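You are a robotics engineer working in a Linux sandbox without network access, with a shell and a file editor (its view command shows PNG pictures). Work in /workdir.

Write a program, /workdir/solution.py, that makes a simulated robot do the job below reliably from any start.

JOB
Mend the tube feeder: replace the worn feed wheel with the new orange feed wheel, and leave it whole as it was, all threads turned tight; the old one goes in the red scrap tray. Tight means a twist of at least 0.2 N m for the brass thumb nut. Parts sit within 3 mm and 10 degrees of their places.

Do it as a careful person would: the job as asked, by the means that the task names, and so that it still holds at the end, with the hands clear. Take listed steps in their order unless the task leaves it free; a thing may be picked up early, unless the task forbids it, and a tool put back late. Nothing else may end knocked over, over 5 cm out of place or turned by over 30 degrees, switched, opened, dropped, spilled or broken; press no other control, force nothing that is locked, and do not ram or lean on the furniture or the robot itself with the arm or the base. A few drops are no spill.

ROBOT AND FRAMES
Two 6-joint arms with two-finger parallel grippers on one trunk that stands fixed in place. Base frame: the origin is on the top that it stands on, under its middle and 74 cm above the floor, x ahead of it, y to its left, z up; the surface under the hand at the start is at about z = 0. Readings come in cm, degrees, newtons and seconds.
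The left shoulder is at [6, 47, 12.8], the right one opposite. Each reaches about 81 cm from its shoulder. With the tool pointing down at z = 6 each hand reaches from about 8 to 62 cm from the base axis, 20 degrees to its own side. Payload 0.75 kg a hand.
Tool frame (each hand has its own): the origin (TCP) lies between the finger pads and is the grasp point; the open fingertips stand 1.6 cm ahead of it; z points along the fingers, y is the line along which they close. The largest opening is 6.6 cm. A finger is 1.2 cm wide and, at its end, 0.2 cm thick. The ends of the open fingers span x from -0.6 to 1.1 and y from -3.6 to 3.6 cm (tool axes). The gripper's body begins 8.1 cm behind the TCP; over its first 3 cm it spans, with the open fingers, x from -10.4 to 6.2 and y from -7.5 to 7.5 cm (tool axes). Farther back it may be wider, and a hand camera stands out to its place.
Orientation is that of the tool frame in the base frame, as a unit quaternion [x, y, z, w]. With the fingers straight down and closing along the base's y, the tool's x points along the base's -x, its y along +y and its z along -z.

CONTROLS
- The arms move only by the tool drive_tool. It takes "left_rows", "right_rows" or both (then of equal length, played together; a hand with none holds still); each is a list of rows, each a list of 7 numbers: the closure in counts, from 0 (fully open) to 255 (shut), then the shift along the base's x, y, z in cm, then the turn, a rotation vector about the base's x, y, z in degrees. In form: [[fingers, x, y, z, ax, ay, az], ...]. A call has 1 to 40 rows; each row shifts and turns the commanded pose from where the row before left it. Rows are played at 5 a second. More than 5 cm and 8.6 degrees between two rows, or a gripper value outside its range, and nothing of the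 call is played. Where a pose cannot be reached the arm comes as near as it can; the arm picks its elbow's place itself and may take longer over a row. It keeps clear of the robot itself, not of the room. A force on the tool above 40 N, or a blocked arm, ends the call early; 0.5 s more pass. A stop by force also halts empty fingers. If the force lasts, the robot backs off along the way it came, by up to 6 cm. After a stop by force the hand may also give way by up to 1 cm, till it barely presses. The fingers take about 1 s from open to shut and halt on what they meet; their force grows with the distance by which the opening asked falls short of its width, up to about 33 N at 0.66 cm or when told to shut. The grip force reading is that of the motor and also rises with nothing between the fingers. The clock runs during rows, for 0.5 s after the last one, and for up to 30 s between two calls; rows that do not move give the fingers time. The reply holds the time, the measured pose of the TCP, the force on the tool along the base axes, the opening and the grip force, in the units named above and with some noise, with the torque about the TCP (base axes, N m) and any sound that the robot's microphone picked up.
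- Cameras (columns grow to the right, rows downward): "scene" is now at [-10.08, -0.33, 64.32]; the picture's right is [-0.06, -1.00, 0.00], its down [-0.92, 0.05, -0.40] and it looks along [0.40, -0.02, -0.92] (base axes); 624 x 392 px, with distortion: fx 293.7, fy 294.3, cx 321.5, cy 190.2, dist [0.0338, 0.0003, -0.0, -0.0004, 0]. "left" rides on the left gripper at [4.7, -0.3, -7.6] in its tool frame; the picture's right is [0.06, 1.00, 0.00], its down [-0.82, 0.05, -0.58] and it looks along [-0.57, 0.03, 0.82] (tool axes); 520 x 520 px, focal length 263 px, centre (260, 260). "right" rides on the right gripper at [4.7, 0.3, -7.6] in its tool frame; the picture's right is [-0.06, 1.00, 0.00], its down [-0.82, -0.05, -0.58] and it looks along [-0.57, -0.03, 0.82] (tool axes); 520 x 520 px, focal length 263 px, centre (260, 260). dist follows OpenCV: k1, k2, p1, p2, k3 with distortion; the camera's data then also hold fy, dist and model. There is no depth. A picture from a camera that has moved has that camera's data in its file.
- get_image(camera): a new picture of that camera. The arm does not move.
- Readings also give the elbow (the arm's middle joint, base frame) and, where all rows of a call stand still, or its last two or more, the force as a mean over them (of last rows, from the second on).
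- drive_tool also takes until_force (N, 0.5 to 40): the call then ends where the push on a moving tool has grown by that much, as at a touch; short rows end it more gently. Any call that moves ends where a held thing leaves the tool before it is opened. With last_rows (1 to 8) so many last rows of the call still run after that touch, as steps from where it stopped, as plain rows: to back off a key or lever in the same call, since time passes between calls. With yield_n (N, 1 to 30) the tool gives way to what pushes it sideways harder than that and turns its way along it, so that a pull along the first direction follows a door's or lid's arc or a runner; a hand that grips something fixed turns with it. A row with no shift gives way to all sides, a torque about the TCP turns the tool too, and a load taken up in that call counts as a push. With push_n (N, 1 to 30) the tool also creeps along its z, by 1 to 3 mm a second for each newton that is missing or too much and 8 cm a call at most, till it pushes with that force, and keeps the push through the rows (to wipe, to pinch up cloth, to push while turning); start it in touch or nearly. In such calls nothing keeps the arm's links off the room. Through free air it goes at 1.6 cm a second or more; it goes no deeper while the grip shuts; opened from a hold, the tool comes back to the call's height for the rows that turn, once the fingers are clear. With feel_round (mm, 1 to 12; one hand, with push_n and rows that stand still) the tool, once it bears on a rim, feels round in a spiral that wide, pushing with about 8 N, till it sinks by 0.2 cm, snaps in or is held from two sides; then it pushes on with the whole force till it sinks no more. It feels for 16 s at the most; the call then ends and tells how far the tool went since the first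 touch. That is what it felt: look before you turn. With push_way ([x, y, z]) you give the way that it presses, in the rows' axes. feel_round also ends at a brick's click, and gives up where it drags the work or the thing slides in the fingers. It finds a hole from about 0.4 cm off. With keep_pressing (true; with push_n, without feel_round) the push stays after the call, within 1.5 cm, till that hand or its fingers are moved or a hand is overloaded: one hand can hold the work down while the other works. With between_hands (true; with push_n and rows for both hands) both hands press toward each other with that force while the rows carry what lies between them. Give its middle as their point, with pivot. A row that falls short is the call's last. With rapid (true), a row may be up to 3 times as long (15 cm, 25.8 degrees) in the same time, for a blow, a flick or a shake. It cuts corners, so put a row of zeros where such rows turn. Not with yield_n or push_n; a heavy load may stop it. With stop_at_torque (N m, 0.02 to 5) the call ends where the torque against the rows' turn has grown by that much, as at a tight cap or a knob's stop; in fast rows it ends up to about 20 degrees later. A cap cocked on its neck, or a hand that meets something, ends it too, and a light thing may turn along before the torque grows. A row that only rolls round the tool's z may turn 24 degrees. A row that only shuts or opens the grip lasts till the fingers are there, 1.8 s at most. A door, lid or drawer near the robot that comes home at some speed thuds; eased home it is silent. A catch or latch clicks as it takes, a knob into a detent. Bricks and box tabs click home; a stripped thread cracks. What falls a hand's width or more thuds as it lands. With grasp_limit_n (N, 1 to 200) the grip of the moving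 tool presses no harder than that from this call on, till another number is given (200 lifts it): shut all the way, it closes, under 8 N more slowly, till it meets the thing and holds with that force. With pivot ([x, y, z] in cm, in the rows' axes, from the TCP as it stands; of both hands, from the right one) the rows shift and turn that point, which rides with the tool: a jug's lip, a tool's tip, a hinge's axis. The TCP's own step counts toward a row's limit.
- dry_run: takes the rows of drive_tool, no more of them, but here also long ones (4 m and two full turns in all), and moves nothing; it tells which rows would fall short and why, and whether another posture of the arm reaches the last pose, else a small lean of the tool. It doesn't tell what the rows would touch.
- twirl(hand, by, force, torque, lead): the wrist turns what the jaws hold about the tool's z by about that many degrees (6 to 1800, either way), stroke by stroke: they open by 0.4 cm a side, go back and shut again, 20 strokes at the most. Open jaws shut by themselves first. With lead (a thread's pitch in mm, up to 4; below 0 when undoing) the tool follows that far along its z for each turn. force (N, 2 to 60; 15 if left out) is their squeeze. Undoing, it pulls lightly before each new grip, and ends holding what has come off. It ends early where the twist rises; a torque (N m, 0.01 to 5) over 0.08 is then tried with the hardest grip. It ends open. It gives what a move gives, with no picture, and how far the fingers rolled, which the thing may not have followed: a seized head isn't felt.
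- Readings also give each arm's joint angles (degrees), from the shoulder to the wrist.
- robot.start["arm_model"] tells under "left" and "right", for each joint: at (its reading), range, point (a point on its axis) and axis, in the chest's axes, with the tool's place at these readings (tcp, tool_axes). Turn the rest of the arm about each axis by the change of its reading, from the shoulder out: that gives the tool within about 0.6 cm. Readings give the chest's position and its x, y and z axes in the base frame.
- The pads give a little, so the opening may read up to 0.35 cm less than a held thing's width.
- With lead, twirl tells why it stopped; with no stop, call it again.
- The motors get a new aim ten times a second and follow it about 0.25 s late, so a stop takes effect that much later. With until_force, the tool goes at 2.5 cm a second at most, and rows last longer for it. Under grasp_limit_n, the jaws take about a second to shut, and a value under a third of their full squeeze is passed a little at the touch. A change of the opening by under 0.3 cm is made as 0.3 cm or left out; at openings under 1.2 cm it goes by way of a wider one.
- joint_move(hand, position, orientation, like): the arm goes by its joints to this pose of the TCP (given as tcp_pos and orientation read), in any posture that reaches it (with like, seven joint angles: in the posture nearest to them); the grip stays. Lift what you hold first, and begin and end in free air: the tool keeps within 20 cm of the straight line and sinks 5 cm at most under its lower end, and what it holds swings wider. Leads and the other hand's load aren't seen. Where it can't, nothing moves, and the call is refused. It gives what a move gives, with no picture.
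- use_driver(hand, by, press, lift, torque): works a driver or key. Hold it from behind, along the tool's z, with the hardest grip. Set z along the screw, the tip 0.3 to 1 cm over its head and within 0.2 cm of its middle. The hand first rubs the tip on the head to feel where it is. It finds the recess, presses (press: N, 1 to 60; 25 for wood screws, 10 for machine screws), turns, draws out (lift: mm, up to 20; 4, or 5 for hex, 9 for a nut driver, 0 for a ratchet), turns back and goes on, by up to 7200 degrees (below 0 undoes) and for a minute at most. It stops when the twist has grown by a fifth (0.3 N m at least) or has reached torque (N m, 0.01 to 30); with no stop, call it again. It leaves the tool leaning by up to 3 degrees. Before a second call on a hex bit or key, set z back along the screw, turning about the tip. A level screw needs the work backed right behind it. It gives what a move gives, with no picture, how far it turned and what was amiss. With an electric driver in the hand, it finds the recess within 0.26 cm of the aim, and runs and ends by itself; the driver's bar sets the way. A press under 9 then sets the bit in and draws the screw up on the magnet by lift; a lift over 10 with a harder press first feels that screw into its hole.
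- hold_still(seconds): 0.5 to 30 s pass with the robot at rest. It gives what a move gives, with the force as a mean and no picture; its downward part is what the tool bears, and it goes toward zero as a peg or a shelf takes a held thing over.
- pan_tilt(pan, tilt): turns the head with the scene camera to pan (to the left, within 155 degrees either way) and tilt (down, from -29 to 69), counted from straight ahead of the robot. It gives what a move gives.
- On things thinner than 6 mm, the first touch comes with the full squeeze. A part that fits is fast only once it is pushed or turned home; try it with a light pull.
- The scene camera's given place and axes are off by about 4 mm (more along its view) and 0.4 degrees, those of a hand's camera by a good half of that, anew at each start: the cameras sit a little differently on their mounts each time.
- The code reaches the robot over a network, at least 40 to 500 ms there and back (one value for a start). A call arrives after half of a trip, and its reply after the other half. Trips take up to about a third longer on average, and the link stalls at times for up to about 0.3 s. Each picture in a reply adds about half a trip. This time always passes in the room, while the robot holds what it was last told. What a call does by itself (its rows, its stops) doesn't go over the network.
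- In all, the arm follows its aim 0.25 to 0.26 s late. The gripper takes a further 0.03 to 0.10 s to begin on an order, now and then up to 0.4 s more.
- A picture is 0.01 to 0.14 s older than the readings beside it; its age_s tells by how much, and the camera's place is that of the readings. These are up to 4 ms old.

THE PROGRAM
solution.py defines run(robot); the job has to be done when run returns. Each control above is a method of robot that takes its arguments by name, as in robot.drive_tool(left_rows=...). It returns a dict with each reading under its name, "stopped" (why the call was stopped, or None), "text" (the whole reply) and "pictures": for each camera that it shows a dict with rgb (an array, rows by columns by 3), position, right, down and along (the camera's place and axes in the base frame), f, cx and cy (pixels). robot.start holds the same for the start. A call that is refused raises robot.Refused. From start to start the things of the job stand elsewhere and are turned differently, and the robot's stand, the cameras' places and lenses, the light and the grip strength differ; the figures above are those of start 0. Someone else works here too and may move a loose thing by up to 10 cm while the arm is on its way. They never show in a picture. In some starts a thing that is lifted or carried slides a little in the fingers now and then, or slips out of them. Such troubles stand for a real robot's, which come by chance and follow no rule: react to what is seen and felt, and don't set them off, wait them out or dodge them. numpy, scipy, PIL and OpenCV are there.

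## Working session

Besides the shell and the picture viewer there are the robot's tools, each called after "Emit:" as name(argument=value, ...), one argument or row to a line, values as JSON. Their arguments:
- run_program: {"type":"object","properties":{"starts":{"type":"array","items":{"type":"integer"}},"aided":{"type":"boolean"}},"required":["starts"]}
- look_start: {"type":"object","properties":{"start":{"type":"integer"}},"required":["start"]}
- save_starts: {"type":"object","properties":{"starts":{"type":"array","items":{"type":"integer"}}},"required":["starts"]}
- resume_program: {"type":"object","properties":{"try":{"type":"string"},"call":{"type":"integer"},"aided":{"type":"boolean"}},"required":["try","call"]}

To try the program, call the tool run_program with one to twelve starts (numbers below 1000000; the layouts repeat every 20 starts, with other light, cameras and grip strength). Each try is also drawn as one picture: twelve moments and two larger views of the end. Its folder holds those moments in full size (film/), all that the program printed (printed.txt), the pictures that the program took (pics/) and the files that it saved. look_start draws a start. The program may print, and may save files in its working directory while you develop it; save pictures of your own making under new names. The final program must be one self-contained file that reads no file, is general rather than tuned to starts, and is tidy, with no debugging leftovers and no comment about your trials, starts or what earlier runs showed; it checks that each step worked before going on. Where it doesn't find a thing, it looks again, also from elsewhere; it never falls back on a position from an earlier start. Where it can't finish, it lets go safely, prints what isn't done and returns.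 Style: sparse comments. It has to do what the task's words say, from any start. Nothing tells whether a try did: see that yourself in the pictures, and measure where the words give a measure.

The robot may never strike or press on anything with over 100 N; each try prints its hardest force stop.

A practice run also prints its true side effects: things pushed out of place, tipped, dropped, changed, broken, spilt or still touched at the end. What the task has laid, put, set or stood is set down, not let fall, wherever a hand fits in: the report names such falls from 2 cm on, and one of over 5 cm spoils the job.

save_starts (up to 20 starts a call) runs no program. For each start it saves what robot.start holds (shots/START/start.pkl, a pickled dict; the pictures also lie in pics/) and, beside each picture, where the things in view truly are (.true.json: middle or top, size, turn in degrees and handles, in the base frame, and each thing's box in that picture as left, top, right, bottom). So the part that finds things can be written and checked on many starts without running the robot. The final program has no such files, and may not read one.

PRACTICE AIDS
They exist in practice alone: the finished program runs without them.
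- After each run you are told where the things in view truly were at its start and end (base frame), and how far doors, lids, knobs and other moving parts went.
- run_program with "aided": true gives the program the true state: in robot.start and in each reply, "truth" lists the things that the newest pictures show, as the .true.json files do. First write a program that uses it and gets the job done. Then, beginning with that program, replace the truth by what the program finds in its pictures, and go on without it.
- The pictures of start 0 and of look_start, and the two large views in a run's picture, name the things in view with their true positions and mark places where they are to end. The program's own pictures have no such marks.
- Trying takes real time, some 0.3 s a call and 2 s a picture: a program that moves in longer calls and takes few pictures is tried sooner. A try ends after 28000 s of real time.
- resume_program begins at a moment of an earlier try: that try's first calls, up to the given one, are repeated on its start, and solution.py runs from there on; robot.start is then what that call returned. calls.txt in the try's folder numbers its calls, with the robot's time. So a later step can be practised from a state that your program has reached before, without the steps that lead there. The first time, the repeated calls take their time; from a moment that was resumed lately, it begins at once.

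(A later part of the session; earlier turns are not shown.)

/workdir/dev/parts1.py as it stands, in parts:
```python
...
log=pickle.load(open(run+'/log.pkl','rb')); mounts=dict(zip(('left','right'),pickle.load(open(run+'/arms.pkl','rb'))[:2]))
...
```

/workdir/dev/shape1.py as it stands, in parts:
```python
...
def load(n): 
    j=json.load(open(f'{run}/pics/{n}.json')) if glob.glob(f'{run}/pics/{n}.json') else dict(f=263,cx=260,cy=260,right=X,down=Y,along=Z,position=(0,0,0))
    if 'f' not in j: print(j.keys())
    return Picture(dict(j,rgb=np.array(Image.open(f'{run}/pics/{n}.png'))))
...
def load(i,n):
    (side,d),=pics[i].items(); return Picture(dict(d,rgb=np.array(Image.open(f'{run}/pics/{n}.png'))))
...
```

```bash
cd /workdir && cat dev/t_thr.py; cat dev/t_dis.py; cat dev/dv.py dev/show.py dev/scene1.py
```

```text
def run(robot):
    robot=Rec(robot)
    try: main(robot)
    finally: robot.save()
def main(robot):
    say=robot.say
    a=Arm(robot,'left'); b=Arm(robot,'right')
    F=pose(np.array([t for t in robot.start['truth'] if t['name']=='bearing bridge'][0]['centre'])*[1,1,0])
    mode={(18,5):'shape'}.get(tuple(int(round(v)) for v in F[:2,3]),'cycle'); say(mode)
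    state={('nut',1),('nut',-1),'bridge','wheel','spacer'}
    def nut(): return [t[1:] for t in things(robot.truth) if 'nut' in t[0] and t[1][1]>F[1,3]]
    def track(a,wide=False):
        pic=a.picture(); T=inv(a.tool@a.mount)@F; m=lambda e:feeder_edges(e,state)
        T,sh,n=max([fit_edges(pic,S,m,about=(0,0,6)) for S in (search_edges(pic,T,m,keep=3) if wide else [T])],key=lambda x:x[2])
        seen=F@inv(T)@inv(a.mount); say('track',a.side,round(sh,2),int(n),gap_between(a.tool,seen),'at',seen[:3,3]-F[:3,3],nut())
        a.learn(seen,(.04,.04,.04,.2,.2,.15)); return pic
    def go(a,p,yaw,fine=True):
        g=upright(F[:3,3]+p,yaw); a.glide(g); n=len(robot.log); e=gap_between(g,a.tool)
        if fine: a.settle(g)
        say('go',p,e[:3],len(robot.log)-n,gap_between(g,a.tool)[:3])
    def rep(t=''): o=robot.log[-1][2]; say(t,o.get('time_s'),a.tool[:3,3]-F[:3,3],'yaw',round(a.yaw,1),'w',a.width,'F',o.get('left_force'),'tw',round(a.twist,2),'slack',a.slack,extra(o).split('left joints allow')[0])
    a.glide(upright((20,35,25),0)); b.glide(upright((20,-35,25),0)); a.picture(); b.picture()
    if mode=='shape':
        robot.pan_tilt(pan=0,tilt=64); robot.get_image(camera='scene')
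        go(b,(0,-6,19),0,False); track(b,True); go(b,(-2,-12,17),60,False); track(b); 
        go(a,(0,8,19),0,False); track(a,True); go(a,(2,10,19),-50,False); track(a)
        b.glide(pose((20,-12,24),turn(45*X)@turn(90*Z)@DOWN)); shots=[]
        for yaw in (0,-90,-180):
            a.glide(upright((20,12,19),yaw)); b.picture(); shots.append((a.tool,b.tool@b.mount))
        b.glide(upright((20,-35,25),0))
        for p,yaw in (((14,14,20),-130),((10,16,10),-120)):
            a.glide(upright((p[0],p[1]+3,20),yaw),upright((p[0],p[1]+3,p[2]),yaw)); a.picture(); shots.append((a.tool,a.tool@a.mount))
        pickle.dump(shots,open('shots.pkl','wb'))
        a.glide(upright((10,19,20),-120),upright((15,10,20),-90))
        for p in ((9.6,-1.2,2),(9.6,-1.2,15),(7,2,2),(13,2,13),(3.7,30.9,2),(0,36,2),(0,20,2)):
            for yaw in range(-210,80,30):
                yaw+=a.bearing(np.array(p))+70
                g=upright(p,yaw); hi=raised(g,20-p[2]); seq=[a.read]+a.between(a.read,hi,15)[2::3]+[hi,g]
                rows=[[0,*map(float,gap_between(A,B))] for A,B in zip(seq,seq[1:])]
                try: o=robot.dry_run(left_rows=rows); say(p,round(yaw),len(rows),o['text'][:330].replace('\n',' | '))
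                except robot.Refused as e: say('refused',e)
        say(o.keys())
        return
    go(a,(0,8,19),0,False); track(a,True); go(a,(0,8,15.5),0,False); track(a); a.jaws(4.0)
    go(a,(0,8,12.6),0); track(a); state.discard(('nut',1))
    mid=a.bearing(a.tool[:3,3]); z=12.55; S=150
    a.send(a.roll_rows(4,mid-S-a.yaw)); rep('back')
    for i in range(14):
        n=len(robot.log); a.settle(upright(F[:3,3]+(0,8,z),a.yaw),.15,.2); z0=a.tool[2,3]; rep(f'set {len(robot.log)-n}'); aim=a.aim
        by=mid+S-a.yaw
        a.send(a.jaw_rows(0)+a.roll_rows(0,by,.1)+a.rise_rows(0,1.2)+a.jaw_rows(0)); rep('pull'); up=1.2
        while a.tool[2,3]-z0<.55 and a.push>-14: a.send(a.rise_rows(0,.35)+a.jaw_rows(0)); up+=.35; rep('more')
        if a.tool[2,3]-z0>=.55: break
        z+=.104; a.send(a.rise_rows(0,-up)+a.jaw_rows(4)+a.roll_rows(4,-by)); rep('back')
    track(a); go(a,a.tool[:3,3]-F[:3,3]+2*Z,a.yaw,False); go(a,(0,8,15),mid+S,False); pic=track(a)
    T,sh,n=fit_edges(pic,inv(a.mount)@pose((0,0,1.4),DOWN),nut_edges,slack=(.4,.4,.4,4,4,10)); H=a.mount@T; say('H',sh,H[:3,3],turn_of(H[:3,:3]@DOWN.T))
    R=upright((0,0,0),mid+S); off=-(R[:3,:3]@H[:3,3])
    def at(zn): return upright(F[:3,3]+(0,8,zn)+off,a.yaw)
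    a.glide(at(12.9),step=.4); a.settle(at(12.5)); rep('over'); track(a)
    for zn in (12.2,12.0,11.8,11.6): a.glide(at(zn),step=.2,free=False); rep(f'down {zn}')
    track(a)
    for i in range(6): a.send(a.roll_rows(0,-50,-.02)+a.jaw_rows(0)); rep('turn')
    track(a); z0=a.tool[2,3]; a.send(a.rise_rows(0,1.4)+a.jaw_rows(0)); rep('pull'); up=1.4
    while a.tool[2,3]-z0<.55 and a.push>-14: a.send(a.rise_rows(0,.35)+a.jaw_rows(0)); up+=.35; rep('more')
    track(a)
    if a.tool[2,3]-z0>=.55: return
    a.send(a.rise_rows(0,-1.2)); z=13.25
    for i in range(12):
        a.send(a.jaw_rows(4)+a.roll_rows(4,mid+S-a.yaw)); rep('back'); n=len(robot.log); a.settle(upright(F[:3,3]+(0,8,z),a.yaw),.15,.2); z-=.104; rep(f'set {len(robot.log)-n}')
        st=a.send(a.jaw_rows(0)+a.roll_rows(0,mid-S-a.yaw,-.1),stop_at_torque=.1); rep('turn')
        if st: break
    a.send(a.jaw_rows(4)); rep('open'); track(a); a.send(a.roll_rows(4,mid+60-a.yaw)); rep('back'); a.settle(upright(F[:3,3]+(0,8,12.45),a.yaw)); track(a); a.jaws(0); rep('shut')
    for i in range(9): a.send(a.roll_rows(0,-4)+a.jaw_rows(0)); rep('tight')
    a.jaws(4); track(a); go(a,a.tool[:3,3]-F[:3,3]+4*Z,a.yaw,False); track(a)

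def run(robot):
    robot=Rec(robot)
    try: main(robot)
    finally: robot.save()
def main(robot):
    say=robot.say
    L,R=Arm(robot,'left'),Arm(robot,'right')
    F=pose(np.array([t for t in robot.start['truth'] if t['name']=='bearing bridge'][0]['centre'])*[1,1,0])
    state={('nut',1),('nut',-1),'bridge','wheel','spacer'}
    def track(a,wide=False):
        pic=a.picture(); T=inv(a.tool@a.mount)@F; m=lambda e:feeder_edges(e,state)
        T,sh,n=max([fit_edges(pic,S,m,about=(0,0,6)) for S in (search_edges(pic,T,m,keep=3) if wide else [T])],key=lambda x:x[2])
        seen=F@inv(T)@inv(a.mount); say('track',a.side,round(sh,2),int(n),gap_between(a.tool,seen),'at',seen[:3,3]-F[:3,3])
        a.learn(seen,(.04,.04,.04,.2,.2,.15)); return pic
    def go(a,p,yaw,fine=True):
        g=upright(F[:3,3]+p,yaw); a.glide([g]); n=len(robot.log); e=gap_between(g,a.tool)
        if fine: a.settle(g)
        say('go',p,e[:3],len(robot.log)-n,gap_between(g,a.tool)[:3])
    for a in (L,R):
        a.glide([upright((22,32*a.sign,24),0)]); a.picture()
    for a in (L,R):
        s=a.sign
        go(a,(0,8*s,19),0,False); track(a,True); go(a,(0,8*s,15.5),0); track(a); a.jaws(4.2)
        go(a,(0,8*s,12.6),0); track(a)
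        state.discard(('nut',s))
        def roll(by,lift=0,**k):
            n=int(abs(by)/23)+1; ax=-a.read[:3,2]
            o=a.take(robot.drive_tool(**{a.side+'_rows':[[a.grip,0,0,lift/n,*(ax*by/n)]]*n+[[a.grip,0,0,0,0,0,0]]},**k)); return o
        roll(-90); z=12.55
        for i in range(24):
            a.settle(upright(F[:3,3]+(0,8*s,z),a.yaw),.1,.1); p0=a.tool[:3,3]-F[:3,3]
            a.jaws(0); p1=a.tool[:3,3]-F[:3,3]; w=a.width; y0=a.yaw
            o=roll(180); p2=a.tool[:3,3]-F[:3,3]
            a.glide([moved(a.tool,np.r_[0,0,1.,0,0,0])],.4); p3=a.tool[:3,3]-F[:3,3]
            say(i,len(robot.log),o['time_s'],p0,p1,p2,p3,w,a.width,round(a.yaw-y0,1),a.reply[a.side+'_force'],extra(o))
            if i%4==3: track(a); say([t for t in things(robot.truth) if 'nut' in t[0]])
            if p3[2]-p2[2]>.5: break
            a.take(robot.drive_tool(**{a.side+'_rows':[[a.grip,0,0,-.5,0,0,0]]*2})); a.slack*=0
            z+=.075; a.jaws(3.9); roll(-180)
        track(a); say([t for t in things(robot.truth) if 'nut' in t[0]])
        go(a,a.tool[:3,3]-F[:3,3]+2*Z,a.yaw); track(a); go(a,(0,8*s,18),0); track(a)
        go(a,(-5,17*s,18),0,False); go(a,(-5,17*s,3.5),0); a.picture();say(things(robot.truth))
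        go(a,(-5,17*s,2.1),0,False); a.jaws(4.5); a.picture();say(things(robot.truth)); go(a,(-5,17*s,8),0,False);a.picture();go(a,(-5,22*s,22),0,False)
    a=L; go(a,(0,0,18),-90); track(a); a.jaws(4.5); go(a,(0,0,13),-90); track(a); go(a,(0,0,10.9),-90); a.jaws(0); state.discard('bridge'); track(a)
    for z in (11.5,12.5,13.5,15,17): go(a,(0,0,z),-90); track(a); say(a.width,[t for t in things(robot.truth) if 'bridge' in t[0]])
    go(a,(-11,6,17),-90); track(a); go(a,(-11,6,3),-90); a.picture(); go(a,(-11,6,1.6),-90,False); a.jaws(4.5); a.picture(); go(a,(-11,6,8),-90,False); a.picture(); go(a,(-11,6,18),-90,False)
    go(a,(0,2.3,16),-90); track(a); go(a,(0,2.3,13),-90); track(a);  go(a,(0,2.3,10),-90); track(a); go(a,(0,2.3,9.5),-90); a.jaws(0); state.discard('spacer'); track(a); say(a.width)
    for z in (11,12.5,16): go(a,(0,2.3,z),-90); track(a); say(a.width,[t for t in things(robot.truth) if 'spacer' in t[0]])
    go(a,(4,17,16),-90,False); go(a,(4,17,3),-90); a.picture(); go(a,(4,17,1.8),-90,False); a.jaws(4.); a.picture(); go(a,(4,17,6),-90,False); a.picture(); go(a,(4,17,17),-90,False)
    a.jaws(5.6); go(a,(0,2.3,16),-90); track(a); go(a,(0,2.3,11),-90); track(a);  go(a,(0,2.3,7.8),-90); track(a); a.jaws(0); state.discard('wheel'); track(a); say(a.width)
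    for z in (9,10.5,12,13.5,16): go(a,(0,2.3,z),-90); track(a); say(a.width,[t for t in things(robot.truth) if 'worn' in t[0]])
    go(a,(10,12,16),-90,False); go(a,(10,12,3),-90); a.picture(); go(a,(10,12,1.9),-90,False); a.jaws(6.6); a.picture(); go(a,(10,12,8),-90,False); a.picture(); go(a,(10,12,18),-90,False)
    for p,yaw in (((0,2.3,15),-90),((0,2.3,15),0),((0,8,15),0),((3,2.3,14),0),((-5,4,14),0),((0,10,14),-90),((0,4,14),-140)): go(a,p,yaw,False); track(a)
    a.glide([pose(F[:3,3]+(-6,4,16),turn(-30*Y)@DOWN)]); track(a); a.glide([pose(F[:3,3]+(-5,4,10),turn(-35*Y)@DOWN)]); track(a); a.glide([upright(F[:3,3]+(-5,6,20),0)])
    pickle.dump((L.mount,R.mount,L.error,R.error),open('arms.pkl','wb'))
import glob, pickle, sys, json
for f in sorted(glob.glob('/workdir/src/[0-7]*.py')): exec(compile(open(f).read(), f, 'exec'))
np.set_printoptions(precision=2, suppress=True, linewidth=170)
def draw(pic, T, E, scale=2, im=None, col=(0,255,0), gamma=.8):
    if im is None:
        im=cv2.resize((255*(pic.rgb/255.)**gamma).astype(np.uint8),None,fx=scale,fy=scale,interpolation=cv2.INTER_CUBIC)
    E,uv,n=project_edges(pic,T,E)
    if len(E)==0: return im
    off,st=match_edges(pic,E,uv,n,.7)
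    for p,o,s in zip(uv,off,st):
        q=np.rint((p+.5)*scale-.5).astype(int)
        c=col if s>.3 and abs(o)<.8 else (255,0,255)
        cv2.rectangle(im,(q[0],q[1]),(q[0]+1,q[1]+1),c,-1)
    return im
def sheet(ims, cols, path='/workdir/view/a.png'):
    ims=list(ims)
    while len(ims)%cols: ims.append(np.zeros_like(ims[0]))
    cv2.imwrite(path, np.vstack([np.hstack(ims[i:i+cols]) for i in range(0,len(ims),cols)])[...,::-1])
def tool_of(o,side): return pose(o[side+'_tcp_pos'],Rotation.from_quat(o[side+'_orientation']).as_matrix())
import sys,glob,cv2,numpy as np
run=sys.argv[1]; sel=sys.argv[2]; cols=int(sys.argv[3]) if len(sys.argv)>3 else 3
crop=eval(sys.argv[4]) if len(sys.argv)>4 else (0,520,0,520,1)
fs=[f for f in sorted(glob.glob(f'/workdir/runs/{run}/pics/*.png'),key=lambda f:int(f.split('/')[-1].split('_')[0])) if not f.split('/')[-1].startswith('000')]
print(len(fs)); idx=eval(sel); ims=[]
for i in idx:
    im=cv2.imread(fs[i])
    if 'scene' in fs[i]: im=cv2.resize(im[:,116:508],(520,520))
    else: im=im[::-1,::-1]
    im=im[crop[0]:crop[1],crop[2]:crop[3]]; im=cv2.resize((255*(im/255.)**.8).astype(np.uint8),None,fx=crop[4],fy=crop[4],interpolation=cv2.INTER_CUBIC if crop[4]>1 else cv2.INTER_AREA)
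    cv2.putText(im,f'{i}:'+fs[i].split('/')[-1][:-4],(4,16),0,.5,(0,255,255)); ims.append(im)
while len(ims)%cols: ims.append(0*ims[0])
cv2.imwrite('/workdir/view/a.png',np.vstack([np.hstack(ims[i:i+cols]) for i in range(0,len(ims),cols)]))
from dv import *
import time
class P:
    def __init__(s,shape,home): s.shape,s.home,s.handled=shape,home,False
ims=[]
for s in range(20):
    st=pickle.load(open(f'/workdir/shots/{s}/start.pkl','rb')); pic=Picture(st['pictures']['scene']); v=View(pic,pic.given); t0=time.time()
    T=json.load(open(f'/workdir/shots/{s}/pics/000_scene.true.json'))['things']
    w=[x for x in T if x['name']=='orange feed wheel' and x['centre'][2]<2][0]; br=[x for x in T if 'bridge' in x['name']][0]; lf=[x for x in T if x['name']=='leaflet'][0]
    c=v.scan(FEEDER,grid((5,45),(-25,25),.7,2.5)); res=[]
    for sc,S in c:
        for flip in (0,180):
            for good in (-SHAFT,SHAFT):
                parts=[P(NUT,(0,8,11.3)),P(NUT,(0,-8,11.3)),P(BRIDGE,(0,0,9.8)),P(WORN,(0,-good,6.6)),P(SPACER,(0,-good,8.4))]
                m=lambda e,good=good,parts=parts:feeder_edges(e,good,parts)
                F,sh,n=v.fit(m,level(S,0)@pose(R=turn(flip*Z)),(1.5,1.5,.6,.5,.5,5),about=(0,0,6)); res.append((n,sh,good,F,m))
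    res.sort(key=lambda r:-r[0]); n,sh,good,F,m=res[0]
    v.cam=level(F,0)@inv(F)@v.cam; err=level(F,0)[:3,3]-np.array(br['centre'])*[1,1,0]; dz=F[2,3]; F=level(F,0)
    im=draw(pic,inv(v.cam)@F,m(apply(inv(F),v.cam[:3,3])),1)
    v.hide(apply(F,FEEDER.hull+2.5*Z)); v.hide(apply(F,BRIDGE.hull*(1,1,4)+10*Z))
    L=v.leaflet(); a=np.radians(lf['yaw']+90); e=apply(inv(L),lf['centre']); im=draw(pic,inv(v.cam)@L,leaflet_edges(0),1,im); v.hide(apply(L,SHEET))
    W=v.scan(WHEEL,grid(*View.BENCH,.3,1)); R=v.scan(TRAY,grid(*View.BENCH,.7,1.5))
    print(s,[round(x[0],2) for x in c],'F',[int(r[0]) for r in res[:4]],round(sh,2),good,err[:2],round(dz,2),round(yaw_of(F),1),'L',e[:2],round(yaw_of(L)-lf['yaw']-90,1),'W',[round(x[0],2) for x in W],(W[0][1][:3,3]-w['centre']-err)[:2],'T',[round(x[0],2) for x in R],(R[0][1][:3,3]-F[:3,3])[:2],round(wrap(yaw_of(R[0][1]),180)),
      'false',[[round(x[0],2) for x in v.scan(k,grid(*View.BENCH,.3 if k is not BRIDGE else .6,k.half[2]),1)] for k in (NUT,SPACER,WORN,BRIDGE)],round(time.time()-t0,1))
    ims.append(im)
sheet(ims[:9],3)
```

View /workdir/start0/pics/000_scene.png

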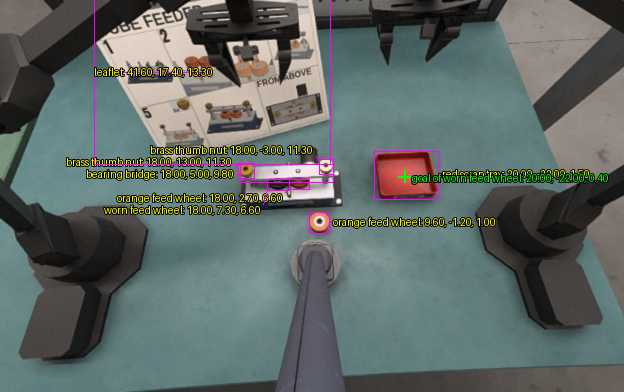

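```bash
cd /workdir && cat shots/0/pics/000_scene.true.json | head -c 3500; echo; cat runs/009_start9/log.txt | head -90; ls runs/009_start9 runs/007_start9; cat runs/009_start9/printed.txt
```

```text
{"time_s": 0.0, "things": [{"name": "orange feed wheel", "centre": [9.6, -1.2, 1.0], "size": [4.4, 4.4, 2.0], "yaw": -19.0, "tilt": 0, "foot_top_z": [0.0, 2.0], "box": [309, 212, 329, 233]}, {"name": "orange feed wheel", "centre": [18.0, 2.7, 6.6], "size": [4.4, 4.4, 2.0], "yaw": -90.0, "tilt": 0, "foot_top_z": [5.6, 7.6], "box": [289, 179, 309, 189]}, {"name": "bearing bridge", "centre": [18.0, 5.0, 9.8], "size": [19.0, 2.8, 1.0], "yaw": -90.0, "tilt": 0, "foot_top_z": [9.3, 10.3], "box": [240, 164, 333, 182]}, {"name": "brass thumb nut", "centre": [18.0, 13.0, 11.3], "size": [2.8, 2.8, 2.0], "yaw": -90.0, "tilt": 0, "foot_top_z": [10.3, 12.3], "box": [238, 163, 254, 178]}, {"name": "brass thumb nut", "centre": [18.0, -3.0, 11.3], "size": [2.8, 2.8, 2.0], "yaw": -90.0, "tilt": 0, "foot_top_z": [10.3, 12.3], "box": [319, 159, 333, 174]}, {"name": "worn feed wheel", "centre": [18.0, 7.3, 6.6], "size": [4.4, 4.4, 2.0], "yaw": -90.0, "tilt": 0, "foot_top_z": [5.6, 7.6], "box": [267, 179, 289, 190]}, {"name": "scrap", "top": [20.0, -22.0, 0.4], "size": [12.4, 10.4], "yaw": -90.0}, {"name": "leaflet", "centre": [41.6, 17.4, 13.3], "size": [42.0, 19.3, 26.5], "yaw": -75.0, "tilt": 0, "foot_top_z": [0.0, 26.5], "box": [94, -18, 330, 164]}, {"name": "red scrap tray", "centre": [20.0, -22.0, 1.5], "size": [13.0, 11.0, 3.0], "yaw": -90.0, "tilt": 0, "foot_top_z": [0.0, 3.0], "box": [374, 151, 438, 199]}]}
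[0] cycle
[5] go (0, 8, 19) [ 0.18  0.02 -0.41] 0 [ 0.18  0.02 -0.41]
[6] track left 0.91 427 [ 0.73  0.14 -0.12  3.04 -2.88 -4.7 ] at [ 0.91  8.16 18.47] [([23.0, 13.0, 11.3], -90.0, 0)]
[7] go (0, 8, 15.5) [-0.05 -0.2   0.07] 0 [-0.05 -0.2   0.07]
[8] track left 0.92 379 [ 0.    0.03 -0.02  0.06  0.2  -0.02] at [-0.04  7.83 15.55] [([23.0, 13.0, 11.3], -90.0, 0)]
[10] go (0, 8, 12.6) [-0.01 -0.05 -0.04] 0 [-0.01 -0.05 -0.04]
[11] track left 0.94 311 [ 0.01  0.02 -0.02  0.07 -0.02  0.11] at [-0.01  7.98 12.54] [([23.0, 13.0, 11.3], -90.0, 0)]
[12] back 20.3 [ 0.07  8.07 12.35] yaw -212.8 w 4.01 F [0.2, -1.9, 1.1] tw 0.02 slack [-0.04  0.31  0.34 -0.08 -0.04 -0.22] 
[13] set 1 21.7 [ 0.03  8.12 12.59] yaw -212.6 w 4.01 F [1.4, -3.0, -0.6] tw -0.05 slack [ 0.24 -0.6   0.38  0.   -0.04  0.19] 
[14] pull 26.8 [ 0.05  8.2  12.84] yaw 86.1 w 2.7 F [3.2, -4.2, -21.5] tw -0.11 slack [ 0.08 -0.62 -0.38  0.08  0.04  0.22] 
[15] back 31.3 [-0.09  8.11 12.77] yaw -211.9 w 3.97 F [2.5, -4.4, -0.5] tw 0.06 slack [ 0.   -0.32  0.17  0.08  0.04 -0.22] 
[15] set 0 31.3 [-0.09  8.11 12.77] yaw -211.9 w 3.97 F [2.5, -4.4, -0.5] tw 0.06 slack [ 0.   -0.32  0.17  0.08  0.04 -0.22] 
[16] pull 36.3 [ 0.06  8.21 12.94] yaw 85.7 w 2.68 F [3.9, -5.1, -20.8] tw -0.02 slack [ 0.01 -0.62 -0.38  0.08  0.04  0.11] 
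[17] back 40.8 [-0.11  8.16 12.92] yaw -211.9 w 3.97 F [0.3, -2.5, 0.1] tw 0.04 slack [-0.01 -0.29  0.23  0.08 -0.04 -0.22] 
[18] set 1 42.2 [-0.09  8.01 12.71] yaw -212.4 w 3.97 F [-3.2, 5.2, -0.4] tw -0.09 slack [-0.24  0.62 -0.38  0.06  0.04  0.22] 
[19] pull 47.3 [ 0.08  8.05 12.83] yaw 86.7 w 2.7 F [-0.4, 0.4, -18.5] tw -0.05 slack [-0.13 -0.62 -0.38  0.03  0.04  0.22] 
[20] back 51.8 [ 0.24  7.74 12.78] yaw -211.4 w 4.01 F [0.1, -2.9, 0.3] tw 0.03 slack [ 0.01  0.02  0.37  0.08  0.04 -0.22] 
[22] set 2 54.6 [-0.04  7.98 13.01] yaw -211.3 w 4.01 F [3.8, -5.0, 0.6] tw -0.02 slack [ 0.2  -0.58  0.36  0.06  0.04 -0.08] 
[23] pull 59.3 [ 0.04  8.18 13.26] yaw 86.8 w 2.68 F [3.6, -4.5, -21.2] tw -0.02 slack [ 0.16 -0.62 -0.38  0.08  0.04 -0.22] 
[24] back 63.9 [-0.12  8.11 13.1 ] yaw -210.1 w 3.97 F [2.0, -3.3, 0.4] tw 0.05 slack [ 0.13 -0.55  0.28  0.08 -0.04 -0.22] 
[25] set 1 65.2 [-0.05  8.07 12.87] yaw -210.4 w 3.97 F [-2.2, 4.7, -1.1] tw -0.11 slack [-0.23  0.54 -0.38  0.06 -0.04  0.06] 
[26] pull 70.2 [ 0.07  8.06 13.01] yaw 86.7 w 2.7 F [-0.5, 0.5, -19.0] tw -0.09 slack [-0.14 -0.61 -0.38 -0.08  0.04  0.22] 
[27] back 74.8 [ 0.26  7.85 12.95] yaw -209.1 w 3.99 F [1.6, -2.2, 0.6] tw 0.06 slack [-0.08  0.04  0.24  0.08  0.02 -0.22] 
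[28] set 1 76.1 [ 0.02  7.98 13.09] yaw -209.0 w 3.99 F [2.7, -5.6, 0.0] tw -0.09 slack [ 0.24 -0.57  0.38  0.08 -0.03  0.2 ] 
[29] pull 80.9 [ 0.05  8.02 13.19] yaw 86.8 w 2.68 F [4.6, -6.2, -24.1] tw -0.02 slack [ 0.01 -0.62 -0.38  0.08  0.04 -0.22] 
[30] back 85.8 [-0.13  7.97 13.26] yaw -207.9 w 3.99 F [1.8, -3.9, 0.0] tw 0.05 slack [-0.   -0.4   0.3   0.08 -0.04 -0.22] 
[30] set 0 85.8 [-0.13  7.97 13.26] yaw -207.9 w 3.99 F [1.8, -3.9, 0.0] tw 0.05 slack [-0.   -0.4   0.3   0.08 -0.04 -0.22] 
[31] pull 90.8 [ 0.06  8.18 13.5 ] yaw 85.6 w 2.68 F [2.7, -3.9, -22.5] tw -0.06 slack [ 0.18 -0.62 -0.38  0.08  0.04  0.07] 
[32] back 95.3 [-0.11  7.96 13.4 ] yaw -207.9 w 3.97 F [1.9, -4.3, -0.5] tw 0.04 slack [ 0.02 -0.51  0.38  0.08 -0.04 -0.22] 
[32] set 0 95.3 [-0.11  7.96 13.4 ] yaw -207.9 w 3.97 F [1.9, -4.3, -0.5] tw 0.04 slack [ 0.02 -0.51  0.38  0.08 -0.04 -0.22] 
[33] pull 100.1 [-0.09  8.3  14.17] yaw 85.5 w 2.7 F [-0.4, 0.0, -3.9] tw -0.07 slack [-0.01 -0.62 -0.14  0.08 -0.04 -0.01] 
[34] track left 0.81 132 [-0.08  0.08  0.03 -0.23  0.   -0.02] at [-0.17  8.38 14.2 ] [([22.8, 13.2, 12.8], 123.0, 1)]
[35] go [-0.15  8.37 16.19] [-0.03  0.08  0.04] 0 [-0.03  0.08  0.04]
[36] go (0, 8, 15) [-0.01 -0.07  0.05] 0 [-0.01 -0.07  0.05]
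[37] track left 0.79 143 [-0.02 -0.05  0.03  0.27 -0.08 -0.  ] at [-0.03  7.87 15.07] [([23.0, 12.7, 13.6], 124.0, 0)]
[37] H 0.6472408306831666 [ 0.08 -0.    1.55] [ 0.08 -0.35 -0.  ]
[41] over 109.4 [-0.03  8.05 14.17] yaw 87.1 w 2.7 F [1.5, -1.2, -3.6] tw -0.06 slack [ 0.23 -0.61 -0.32 -0.08 -0.04  0.19] 
[42] track left 0.8 133 [-0.    0.02  0.04 -0.22 -0.04  0.03] at [-0.03  8.07 14.21] [([23.0, 12.8, 12.8], 124.0, 0)]
[43] down 12.2 111.7 [ 0.03  8.06 13.73] yaw 87.0 w 2.7 F [0.6, -0.1, 1.7] tw 0.02 slack [ 0.01  0.62  0.24 -0.    0.04  0.22] 
[44] down 12.0 113.0 [-0.02  8.13 13.48] yaw 87.2 w 2.7 F [0.3, 0.0, 4.8] tw -0.01 slack [-0.05  0.62  0.15  0.08  0.04 -0.2 ] 
[45] down 11.8 114.3 [-0.02  8.13 13.48] yaw 87.2 w 2.7 F [-1.9, 3.7, 5.8] tw -0.01 slack [-0.04  0.62  0.28  0.06 -0.04 -0.17] 
[46] down 11.6 115.8 [-0.02  8.13 13.47] yaw 87.1 w 2.7 F [-0.5, 1.9, 13.0] tw 0.03 slack [-0.02  0.62  0.38  0.04 -0.04 -0.05] 
[47] track left 0.77 117 [-0.01  0.06 -0.01 -0.16 -0.08  0.03] at [-0.03  8.19 13.46] [([23.0, 13.0, 12.0], 124.0, 0)]
[48] turn 118.2 [ 0.03  8.16 13.45] yaw 37.5 w 2.7 F [-0.1, 1.3, 11.4] tw 0.11 slack [ 0.06  0.62  0.38  0.04 -0.04 -0.22] 
[49] turn 119.9 [ 0.07  8.08 13.43] yaw -12.8 w 2.7 F [0.5, 1.4, 9.0] tw 0.1 slack [ 0.09  0.62  0.38 -0.02 -0.04 -0.02] 
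[50] turn 121.7 [ 0.02  8.03 13.41] yaw -62.4 w 2.7 F [0.0, 0.2, 9.9] tw 0.09 slack [ 0.12  0.62  0.38 -0.08  0.04 -0.22] 
[51] turn 123.4 [-0.08  8.01 13.39] yaw -112.5 w 2.7 F [-0.5, 0.7, 7.6] tw 0.11 slack [ 0.02  0.62  0.38 -0.08 -0.01 -0.22] 
[52] turn 125.3 [-0.12  8.06 13.37] yaw -162.7 w 2.7 F [1.0, 1.5, 12.4] tw 0.09 slack [-0.03  0.62  0.38 -0.08 -0.04 -0.14] 
[53] turn 127.0 [-0.11  8.15 13.36] yaw -212.4 w 2.7 F [-0.7, 1.4, 11.7] tw 0.15 slack [ 0.02  0.62  0.38 -0.08 -0.04 -0.22] 
[54] track left 0.84 214 [ 0.   -0.04  0.01 -0.03  0.12 -0.1 ] at [-0.11  8.1  13.37] [([23.0, 13.0, 11.9], -176.0, 0)]
[55] pull 129.3 [-0.1   8.12 13.39] yaw -212.6 w 2.7 F [0.4, -0.4, -10.9] tw 0.04 slack [-0.14 -0.13 -0.38 -0.08  0.04 -0.22] 
[56] more 130.7 [-0.1   8.12 13.4 ] yaw -212.8 w 2.7 F [0.1, -2.5, -16.3] tw 0.13 slack [-0.21 -0.46 -0.38 -0.08  0.04 -0.14] 
[57] track left 0.88 219 [-0.01 -0.04 -0.02  0.04  0.2  -0.08] at [-0.11  8.08 13.38] [([23.0, 13.0, 11.9], -176.0, 0)]
[59] back 136.8 [-0.09  8.1  13.22] yaw 85.3 w 3.99 F [-0.5, -1.5, 0.7] tw -0.05 slack [-0.09  0.3   0.11 -0.08  0.04  0.22] 
[59] set 0 136.8 [-0.09  8.1  13.22] yaw 85.3 w 3.99 F [-0.5, -1.5, 0.7] tw -0.05 slack [-0.09  0.3   0.11 -0.08  0.04  0.22] 
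[60] turn 143.7 [-0.05  8.07 13.09] yaw -212.0 w 2.7 F [0.3, 0.1, 2.4] tw 0.12 slack [-0.03  0.3   0.04 -0.08  0.04 -0.22] 
[61] back 147.8 [-0.08  8.15 13.05] yaw 85.5 w 3.99 F [0.0, 1.5, -0.4] tw -0.06 slack [-0.01  0.27  0.   -0.08  0.04  0.22] 
[62] set 1 149.1 [ 0.    8.01 13.06] yaw 85.7 w 3.99 F [-1.5, 1.5, 0.0] tw -0.02 slack [ 0.24  0.37 -0.13 -0.08 -0.04  0.18] 
[63] turn 154.0 [-0.01  8.   12.95] yaw -213.3 w 2.68 F [0.1, 2.2, 3.0] tw 0.08 slack [ 0.12  0.32 -0.09  0.08 -0.04 -0.14] 
[64] back 157.9 [ 0.03  7.82 12.93] yaw 85.3 w 3.97 F [0.5, 0.2, 1.3] tw -0.08 slack [ 0.07  0.37 -0.19  0.08  0.04  0.22] 
[66] set 2 160.6 [-0.01  7.97 12.94] yaw 85.0 w 3.97 F [0.3, 1.1, 0.5] tw -0.09 slack [ 0.19  0.54 -0.36  0.08  0.04  0.22] 
[67] turn 166.9 [-0.08  8.06 12.8 ] yaw -213.2 w 2.7 F [0.2, 3.2, 2.2] tw 0.13 slack [ 0.14  0.26 -0.09  0.08 -0.04 -0.09] 
[68] back 170.8 [-0.13  8.   12.77] yaw 85.3 w 4.01 F [0.8, 2.3, 0.0] tw -0.08 slack [ 0.13  0.32 -0.22 -0.08 -0.04  0.22] 
[68] set 0 170.8 [-0.13  8.   12.77] yaw 85.3 w 4.01 F [0.8, 2.3, 0.0] tw -0.08 slack [ 0.13  0.32 -0.22 -0.08 -0.04  0.22] 
[69] turn 176.5 [-0.03  8.02 12.68] yaw -211.7 w 2.66 F [-0.4, 2.0, -0.6] tw 0.09 slack [ 0.23  0.33 -0.2   0.06 -0.04 -0.22] 
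[70] back 180.5 [-0.04  7.91 12.66] yaw 84.9 w 4.07 F [0.4, -0.4, 0.6] tw -0.02 slack [ 0.16  0.29 -0.2   0.01 -0.04  0.22] 
[70] set 0 180.5 [-0.04  7.91 12.66] yaw 84.9 w 4.07 F [0.4, -0.4, 0.6] tw -0.02 slack [ 0.16  0.29 -0.2   0.01 -0.04  0.22] 
[71] turn 186.0 [ 0.07  7.97 12.56] yaw -211.8 w 2.66 F [0.2, -0.5, -0.2] tw 0.08 slack [ 0.24  0.36 -0.28  0.07  0.01 -0.22] 
[72] back 189.9 [-0.03  7.97 12.54] yaw 85.0 w 4.07 F [-0.4, 1.8, 0.3] tw -0.01 slack [ 0.24  0.3  -0.25 -0.03 -0.04  0.22] 
[72] set 0 189.9 [-0.03  7.97 12.54] yaw 85.0 w 4.07 F [-0.4, 1.8, 0.3] tw -0.01 slack [ 0.24  0.3  -0.25 -0.03 -0.04  0.22] 
[73] turn 195.4 [ 0.01  8.   12.43] yaw -212.3 w 2.7 F [0.9, -0.9, 3.1] tw 0.09 slack [ 0.24  0.28 -0.23  0.08 -0.04 -0.22] 
[74] back 199.4 [-0.07  7.94 12.45] yaw 85.5 w 4.01 F [0.1, 0.5, 0.2] tw -0.04 slack [ 0.23  0.33 -0.27 -0.08 -0.04  0.22] 
[74] set 0 199.4 [-0.07  7.94 12.45] yaw 85.5 w 4.01 F [0.1, 0.5, 0.2] tw -0.04 slack [ 0.23  0.33 -0.27 -0.08 -0.04  0.22] 
[75] drive_tool STOPPED stopped in row 6 (left hand): the torque grew by the amount asked; the commanded pose is now the measured one
[75] turn 202.4 [-0.1   8.05 12.4 ] yaw -0.4 w 2.68 F [-0.1, 0.5, -0.5] tw -0.21 slack [-0. -0.  0.  0. -0. -0.] 
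[76] open 203.8 [-0.09  8.05 12.4 ] yaw 0.4 w 3.97 F [1.0, 1.3, 0.1] tw -0.04 slack [-0.04  0.04 -0.05  0.08  0.04 -0.22] 
[77] track left 0.88 239 [ 0.1  -0.04 -0.01  0.14 -0.03 -0.01] at [ 0.01  8.01 12.39] [([23.0, 13.0, 11.3], 114.0, 0)]
[78] back 205.8 [-0.01  7.95 12.38] yaw -2.9 w 3.97 F [-1.2, -1.1, 0.8] tw 0.04 slack [-0.11 -0.02 -0.    0.08  0.04 -0.22] 
[79] track left 0.88 235 [ 0.03 -0.02  0.02 -0.09 -0.01 -0.02] at [ 0.01  7.93 12.39] [([23.0, 13.0, 11.3], 114.0, 0)]
[80] shut 208.1 [ 0.01  7.99 12.39] yaw -3.1 w 2.68 F [0.9, -1.6, 1.2] tw 0.08 slack [-0.09 -0.02 -0.01  0.08  0.04 -0.22] 
[81] tight 209.7 [ 0.02  7.99 12.37] yaw -6.7 w 2.68 F [1.0, 0.4, 0.2] tw 0.27 slack [-0.    0.03 -0.09  0.05  0.04 -0.22] 
[82] tight 211.0 [ 0.02  7.99 12.38] yaw -10.8 w 2.68 F [-0.7, 0.1, 1.8] tw 0.36 slack [ 0.04  0.02 -0.06 -0.05  0.04 -0.22] 
[83] tight 212.3 [ 0.02  8.   12.38] yaw -14.5 w 2.68 F [0.6, 0.0, 2.0] tw 0.44 slack [ 0.09  0.01 -0.05 -0.08  0.04 -0.22] 
[84] tight 213.7 [ 0.01  8.   12.38] yaw -18.4 w 2.66 F [-1.2, -0.3, 1.5] tw 0.35 slack [ 0.13 -0.01 -0.04 -0.08  0.04 -0.22] 
[85] tight 215.1 [-0.01  8.02 12.38] yaw -22.5 w 2.68 F [-0.9, 1.7, 0.4] tw 0.32 slack [ 0.13 -0.04  0.   -0.08 -0.04 -0.22] 
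[86] tight 216.3 [-0.02  8.02 12.38] yaw -26.3 w 2.7 F [-0.7, -0.8, 1.1] tw 0.43 slack [ 0.09 -0.06  0.04 -0.08 -0.04 -0.22] 
[87] tight 217.7 [-0.07  8.06 12.38] yaw -29.9 w 2.7 F [-1.5, 0.6, 4.1] tw 0.5 slack [ 0.14 -0.02 -0.02 -0.08 -0.04 -0.22] 
[88] tight 219.1 [-0.12  8.09 12.42] yaw -34.0 w 2.68 F [-2.6, 2.1, 2.3] tw 0.44 slack [ 0.11  0.    0.02 -0.08 -0.04 -0.22] 
[89] tight 220.4 [-0.17  8.18 12.39] yaw -38.0 w 2.64 F [-2.2, 4.1, 1.3] tw 0.35 slack [ 0.06 -0.06  0.05 -0.08 -0.04 -0.22] 
[91] track left 0.92 234 [-0.01 -0.03 -0.05 -0.02 -0.08 -0.06] at [-0.19  8.   12.35] [([23.0, 13.0, 11.3], 99.0, 0)]
runs/007_start9:
arms.pkl
calls.txt
film
film.png
log.pkl
log.txt
pics
printed.txt
solution.py

runs/009_start9:
calls.txt
film
film.png
log.pkl
log.txt
pics
printed.txt
solution.py
```

```bash
cd /workdir && ls runs/007_start9/pics | grep png | wc -l && python3 dev/show.py 007_start9 "list(range(2,86,7))" 4 "(0,520,0,520,0.8)"; cat dev/parts1.py; python3 - <<'E'
import pickle
L=pickle.load(open('/workdir/runs/009_start0/log.pkl','rb'))
for n,k,o,p in L:
    if n=='dry_run': print(o['text'][:500]); print('--')
E
```

```text
72
69
from dv import *
from PIL import Image
run='/workdir/runs/007_start9'
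log=pickle.load(open(run+'/log.pkl','rb')); mounts=dict(zip(('left','right'),pickle.load(open(run+'/arms.pkl','rb'))[:2]))
fs=[f for f in sorted(glob.glob(run+'/pics/*.png')) if '/000' not in f]; P=[]; last=None
for name,k,o,pics in log:
    if name=='get_image':
        side=k['camera']; pic=Picture(dict(pics[side],rgb=np.array(Image.open(fs[len(P)])))); w=last[side+'_gripper_width']; mask_fingers(pic,mounts[side],w); P.append((pic,side,w,o['truth']))
    else: last=o
ims=[]
for idx,model,z,yaw in (((8,9,10,11),nut_edges,1.4,0),((20,21,22,23),nut_edges,1.4,0),((28,29,30,31,32,33,34,35),bridge_edges,1.15,90),((41,42,43,44,45),spacer_edges,1.1,0),((51,52,53,54,55,56,57),wheel_edges,1.2,90)):
    for i in idx:
        pic,side,w,tr=P[i]; C=mounts[side]
        m=model if model!=wheel_edges else (lambda e:wheel_edges(e,BLACK))
        T0=inv(C)@pose((0,0,z),DOWN@turn(yaw*Z))
        T,sh,n=fit_edges(pic,T0,m,slack=(.4,.4,.4,4,4,10)); H=C@T
        E,uv,nn=project_edges(pic,T,m(inv(T)[:3,3])); off,st=match_edges(pic,E,uv,nn,.8); r=np.round(norm(E[:,:2],axis=1),2); px=norm(T[:3,3])/263
        key=[(a,b,bool(c)) for a,b,c in zip(r if model!=bridge_edges else np.where(np.abs(E[:,0])>1,1.38,.55),np.where(np.abs(np.abs(E[:,2])-np.abs(E[:,2]).max())<1e-6,E[:,2],0).round(2),E[:,9:].any(1))]
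        d={}
        for k,o_,s_ in zip(key,off,st):
            if s_>.2: d.setdefault((float(k[0]) if k[0]>.9 or k[0]<.6 else .7,float(k[1]),int(k[2])),[]).append(-o_*px)
        print(i,round(sh,2),int(n),H[:3,3],turn_of(H[:3,:3]@(C@T0)[:3,:3].T),{k:round(float(np.median(v)),2) for k,v in d.items() if len(v)>4})
        if i in (10,22,31,34,43,44,45,54): ims.append(draw(pic,T,m(inv(T)[:3,3]),2)[::-1,::-1][380:820,300:740])
sheet(ims,4)
every row is in reach
--
left hand would fall short: row 7 (row 7: the arm would meet the robot's body; short by 4.9 cm and 0.0 degrees; no clear posture reaches the last pose from here; it does with the tool turned by [-14.0, 4.0, 0.0] degrees about the base axes)
--
every row is in reach
--
every row is in reach
--
left hand would fall short: row 3 (row 3: the arm would meet the robot's body; short by 1.3 cm and 0.0 degrees; no clear posture reaches the last pose from here; it does with the tool turned by [4.0, 14.0, 0.0] degrees about the base axes)
--
left hand would fall short: row 3 (row 3: the arm would meet the robot's body; short by 1.4 cm and 0.0 degrees; no clear posture reaches the last pose from here; it does with the tool turned by [-4.0, 14.0, 0.0] degrees about the base axes)
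--
every row is in reach
--
every row is in reach
--
every row is in reach
--
every row is in reach
--
every row is in reach
--
every row is in reach
--
every row is in reach
--
every row is in reach
--
every row is in reach
--
every row is in reach
--
every row is in reach
--
every row is in reach
--
every row is in reach
--
every row is in reach
--
left hand would fall short: row 8 (row 8: the arm would meet the robot's body; short by 5.9 cm and 0.0 degrees; no clear posture reaches the last pose from here)
--
left hand would fall short: row 7 (row 7: the arm would meet the robot's body; short by 1.4 cm and 0.0 degrees; no clear posture reaches the last pose from here; it does with the tool turned by [-7.0, 13.0, 0.0] degrees about the base axes)
--
left hand would fall short: row 5 (row 5: the arm would meet the robot's body; short by 12.7 cm and 0.0 degrees; no clear posture reaches the last pose from here; it does with the tool turned by [29.0, 6.0, -1.0] degrees about the base axes)
--
left hand would fall short: row 4 (row 4: the arm would meet the robot's body; short by 1.3 cm and 0.0 degrees; no clear posture reaches the last pose from here; it does with the tool turned by [-10.0, 11.0, 0.0] degrees about the base axes)
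--
left hand would fall short: row 3 (row 3: the arm would meet the robot's body; short by 6.0 cm and 0.0 degrees; no clear posture reaches the last pose from here)
--
left hand would fall short: row 3 (row 3: the arm would meet the robot's body; short by 6.7 cm and 0.0 degrees; no clear posture reaches the last pose from here)
--
left hand would fall short: row 4 (row 4: the arm would meet the robot's body; short by 6.5 cm and 0.0 degrees; no clear posture reaches the last pose from here)
--
left hand would fall short: row 5 (row 5: the arm would meet the robot's body; short by 3.0 cm and 0.0 degrees; no clear posture reaches the last pose from here)
--
left hand would fall short: row 7 (row 7: the arm would meet the robot's body; short by 1.9 cm and 0.0 degrees; no clear posture reaches the last pose from here; it does with the tool turned by [-13.0, 8.0, 0.0] degrees about the base axes)
--
left hand would fall short: row 8 (row 8: the arm would meet the robot's body; short by 2.8 cm and 0.0 degrees; no clear posture reaches the last pose from here)
--
every row is in reach
--
every row is in reach
--
every row is in reach
--
every row is in reach
--
every row is in reach
--
every row is in reach
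--
every row is in reach
--
every row is in reach
--
every row is in reach
--
every row is in reach
--
every row is in reach
--
left hand would fall short: row 7 (row 7: the arm would meet the robot's body; short by 3.7 cm and 0.0 degrees; no clear posture reaches the last pose from here; it does with the tool turned by [13.0, -7.0, 0.0] degrees about the base axes)
--
left hand would fall short: row 6 (row 6: the arm would meet the robot's body; short by 2.7 cm and 0.0 degrees; no clear posture reaches the last pose from here; it does with the tool turned by [15.0, 1.0, 0.0] degrees about the base axes)
--
left hand would fall short: row 4 (row 4: the arm would meet the robot's body; short by 3.4 cm and 0.0 degrees; no clear posture reaches the last pose from here; it does with the tool turned by [13.0, 8.0, 0.0] degrees about the base axes)
--
every row is in reach
--
every row is in reach
--
every row is in reach
--
left hand would fall short: row 5 (row 5: the arm would meet the robot's body; short by 3.4 cm and 0.0 degrees; no clear posture reaches the last pose from here; it does with the tool turned by [14.0, 5.0, 0.0] degrees about the base axes)
--
left hand would fall short: row 6 (row 6: the arm would meet the robot's body; short by 2.7 cm and 0.0 degrees; no clear posture reaches the last pose from here; it does with the tool turned by [10.0, 11.0, 0.0] degrees about the base axes)
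--
left hand would fall short: row 8 (row 8: the arm would meet the robot's body; short by 2.9 cm and 0.0 degrees; no clear posture reaches the last pose from here; it does with the tool turned by [13.0, 8.0, 0.0] degrees about the base axes)
--
left hand would fall short: row 9 (row 9: the arm would meet the robot's body; short by 7.7 cm and 0.0 degrees; no clear posture reaches the last pose from here)
--
left hand would fall short: row 8 (row 8: the arm would meet the robot's body; short by 7.9 cm and 0.0 degrees; no clear posture reaches the last pose from here)
--
left hand would fall short: row 7 (row 7: the arm would meet the robot's body; short by 7.9 cm and 0.0 degrees; no clear posture reaches the last pose from here)
--
left hand would fall short: row 5 (row 5: the arm would meet the robot's body; short by 7.8 cm and 0.0 degrees; no clear posture reaches the last pose from here)
--
left hand would fall short: row 4 (row 4: the arm would meet the robot's body; short by 7.8 cm and 0.0 degrees; no clear posture reaches the last pose from here)
--
left hand would fall short: row 3 (row 3: the arm would meet the robot's body; short by 5.2 cm and 0.0 degrees; no clear posture reaches the last pose from here; it does with the tool turned by [13.0, 7.0, 0.0] degrees about the base axes)
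--
left hand would fall short: row 3 (row 3: the arm would meet the robot's body; short by 8.0 cm and 0.0 degrees; no clear posture reaches the last pose from here)
--
left hand would fall short: row 4 (row 4: the arm would meet the robot's body; short by 8.0 cm and 0.0 degrees; no clear posture reaches the last pose from here)
--
left hand would fall short: row 5 (row 5: the arm would meet the robot's body; short by 7.8 cm and 0.0 degrees; no clear posture reaches the last pose from here)
--
left hand would fall short: row 7 (row 7: the arm would meet the robot's body; short by 7.9 cm and 0.0 degrees; no clear posture reaches the last pose from here)
--
every row is in reach
--
every row is in reach
--
every row is in reach
--
every row is in reach
--
every row is in reach
--
every row is in reach
--
every row is in reach
--
every row is in reach
--
every row is in reach
--
every row is in reach
--Traceback (most recent call last):
  File "/workdir/dev/show.py", line 7, in <module>
    im=cv2.imread(fs[i])
                  ~~^^^
IndexError: list index out of range
```

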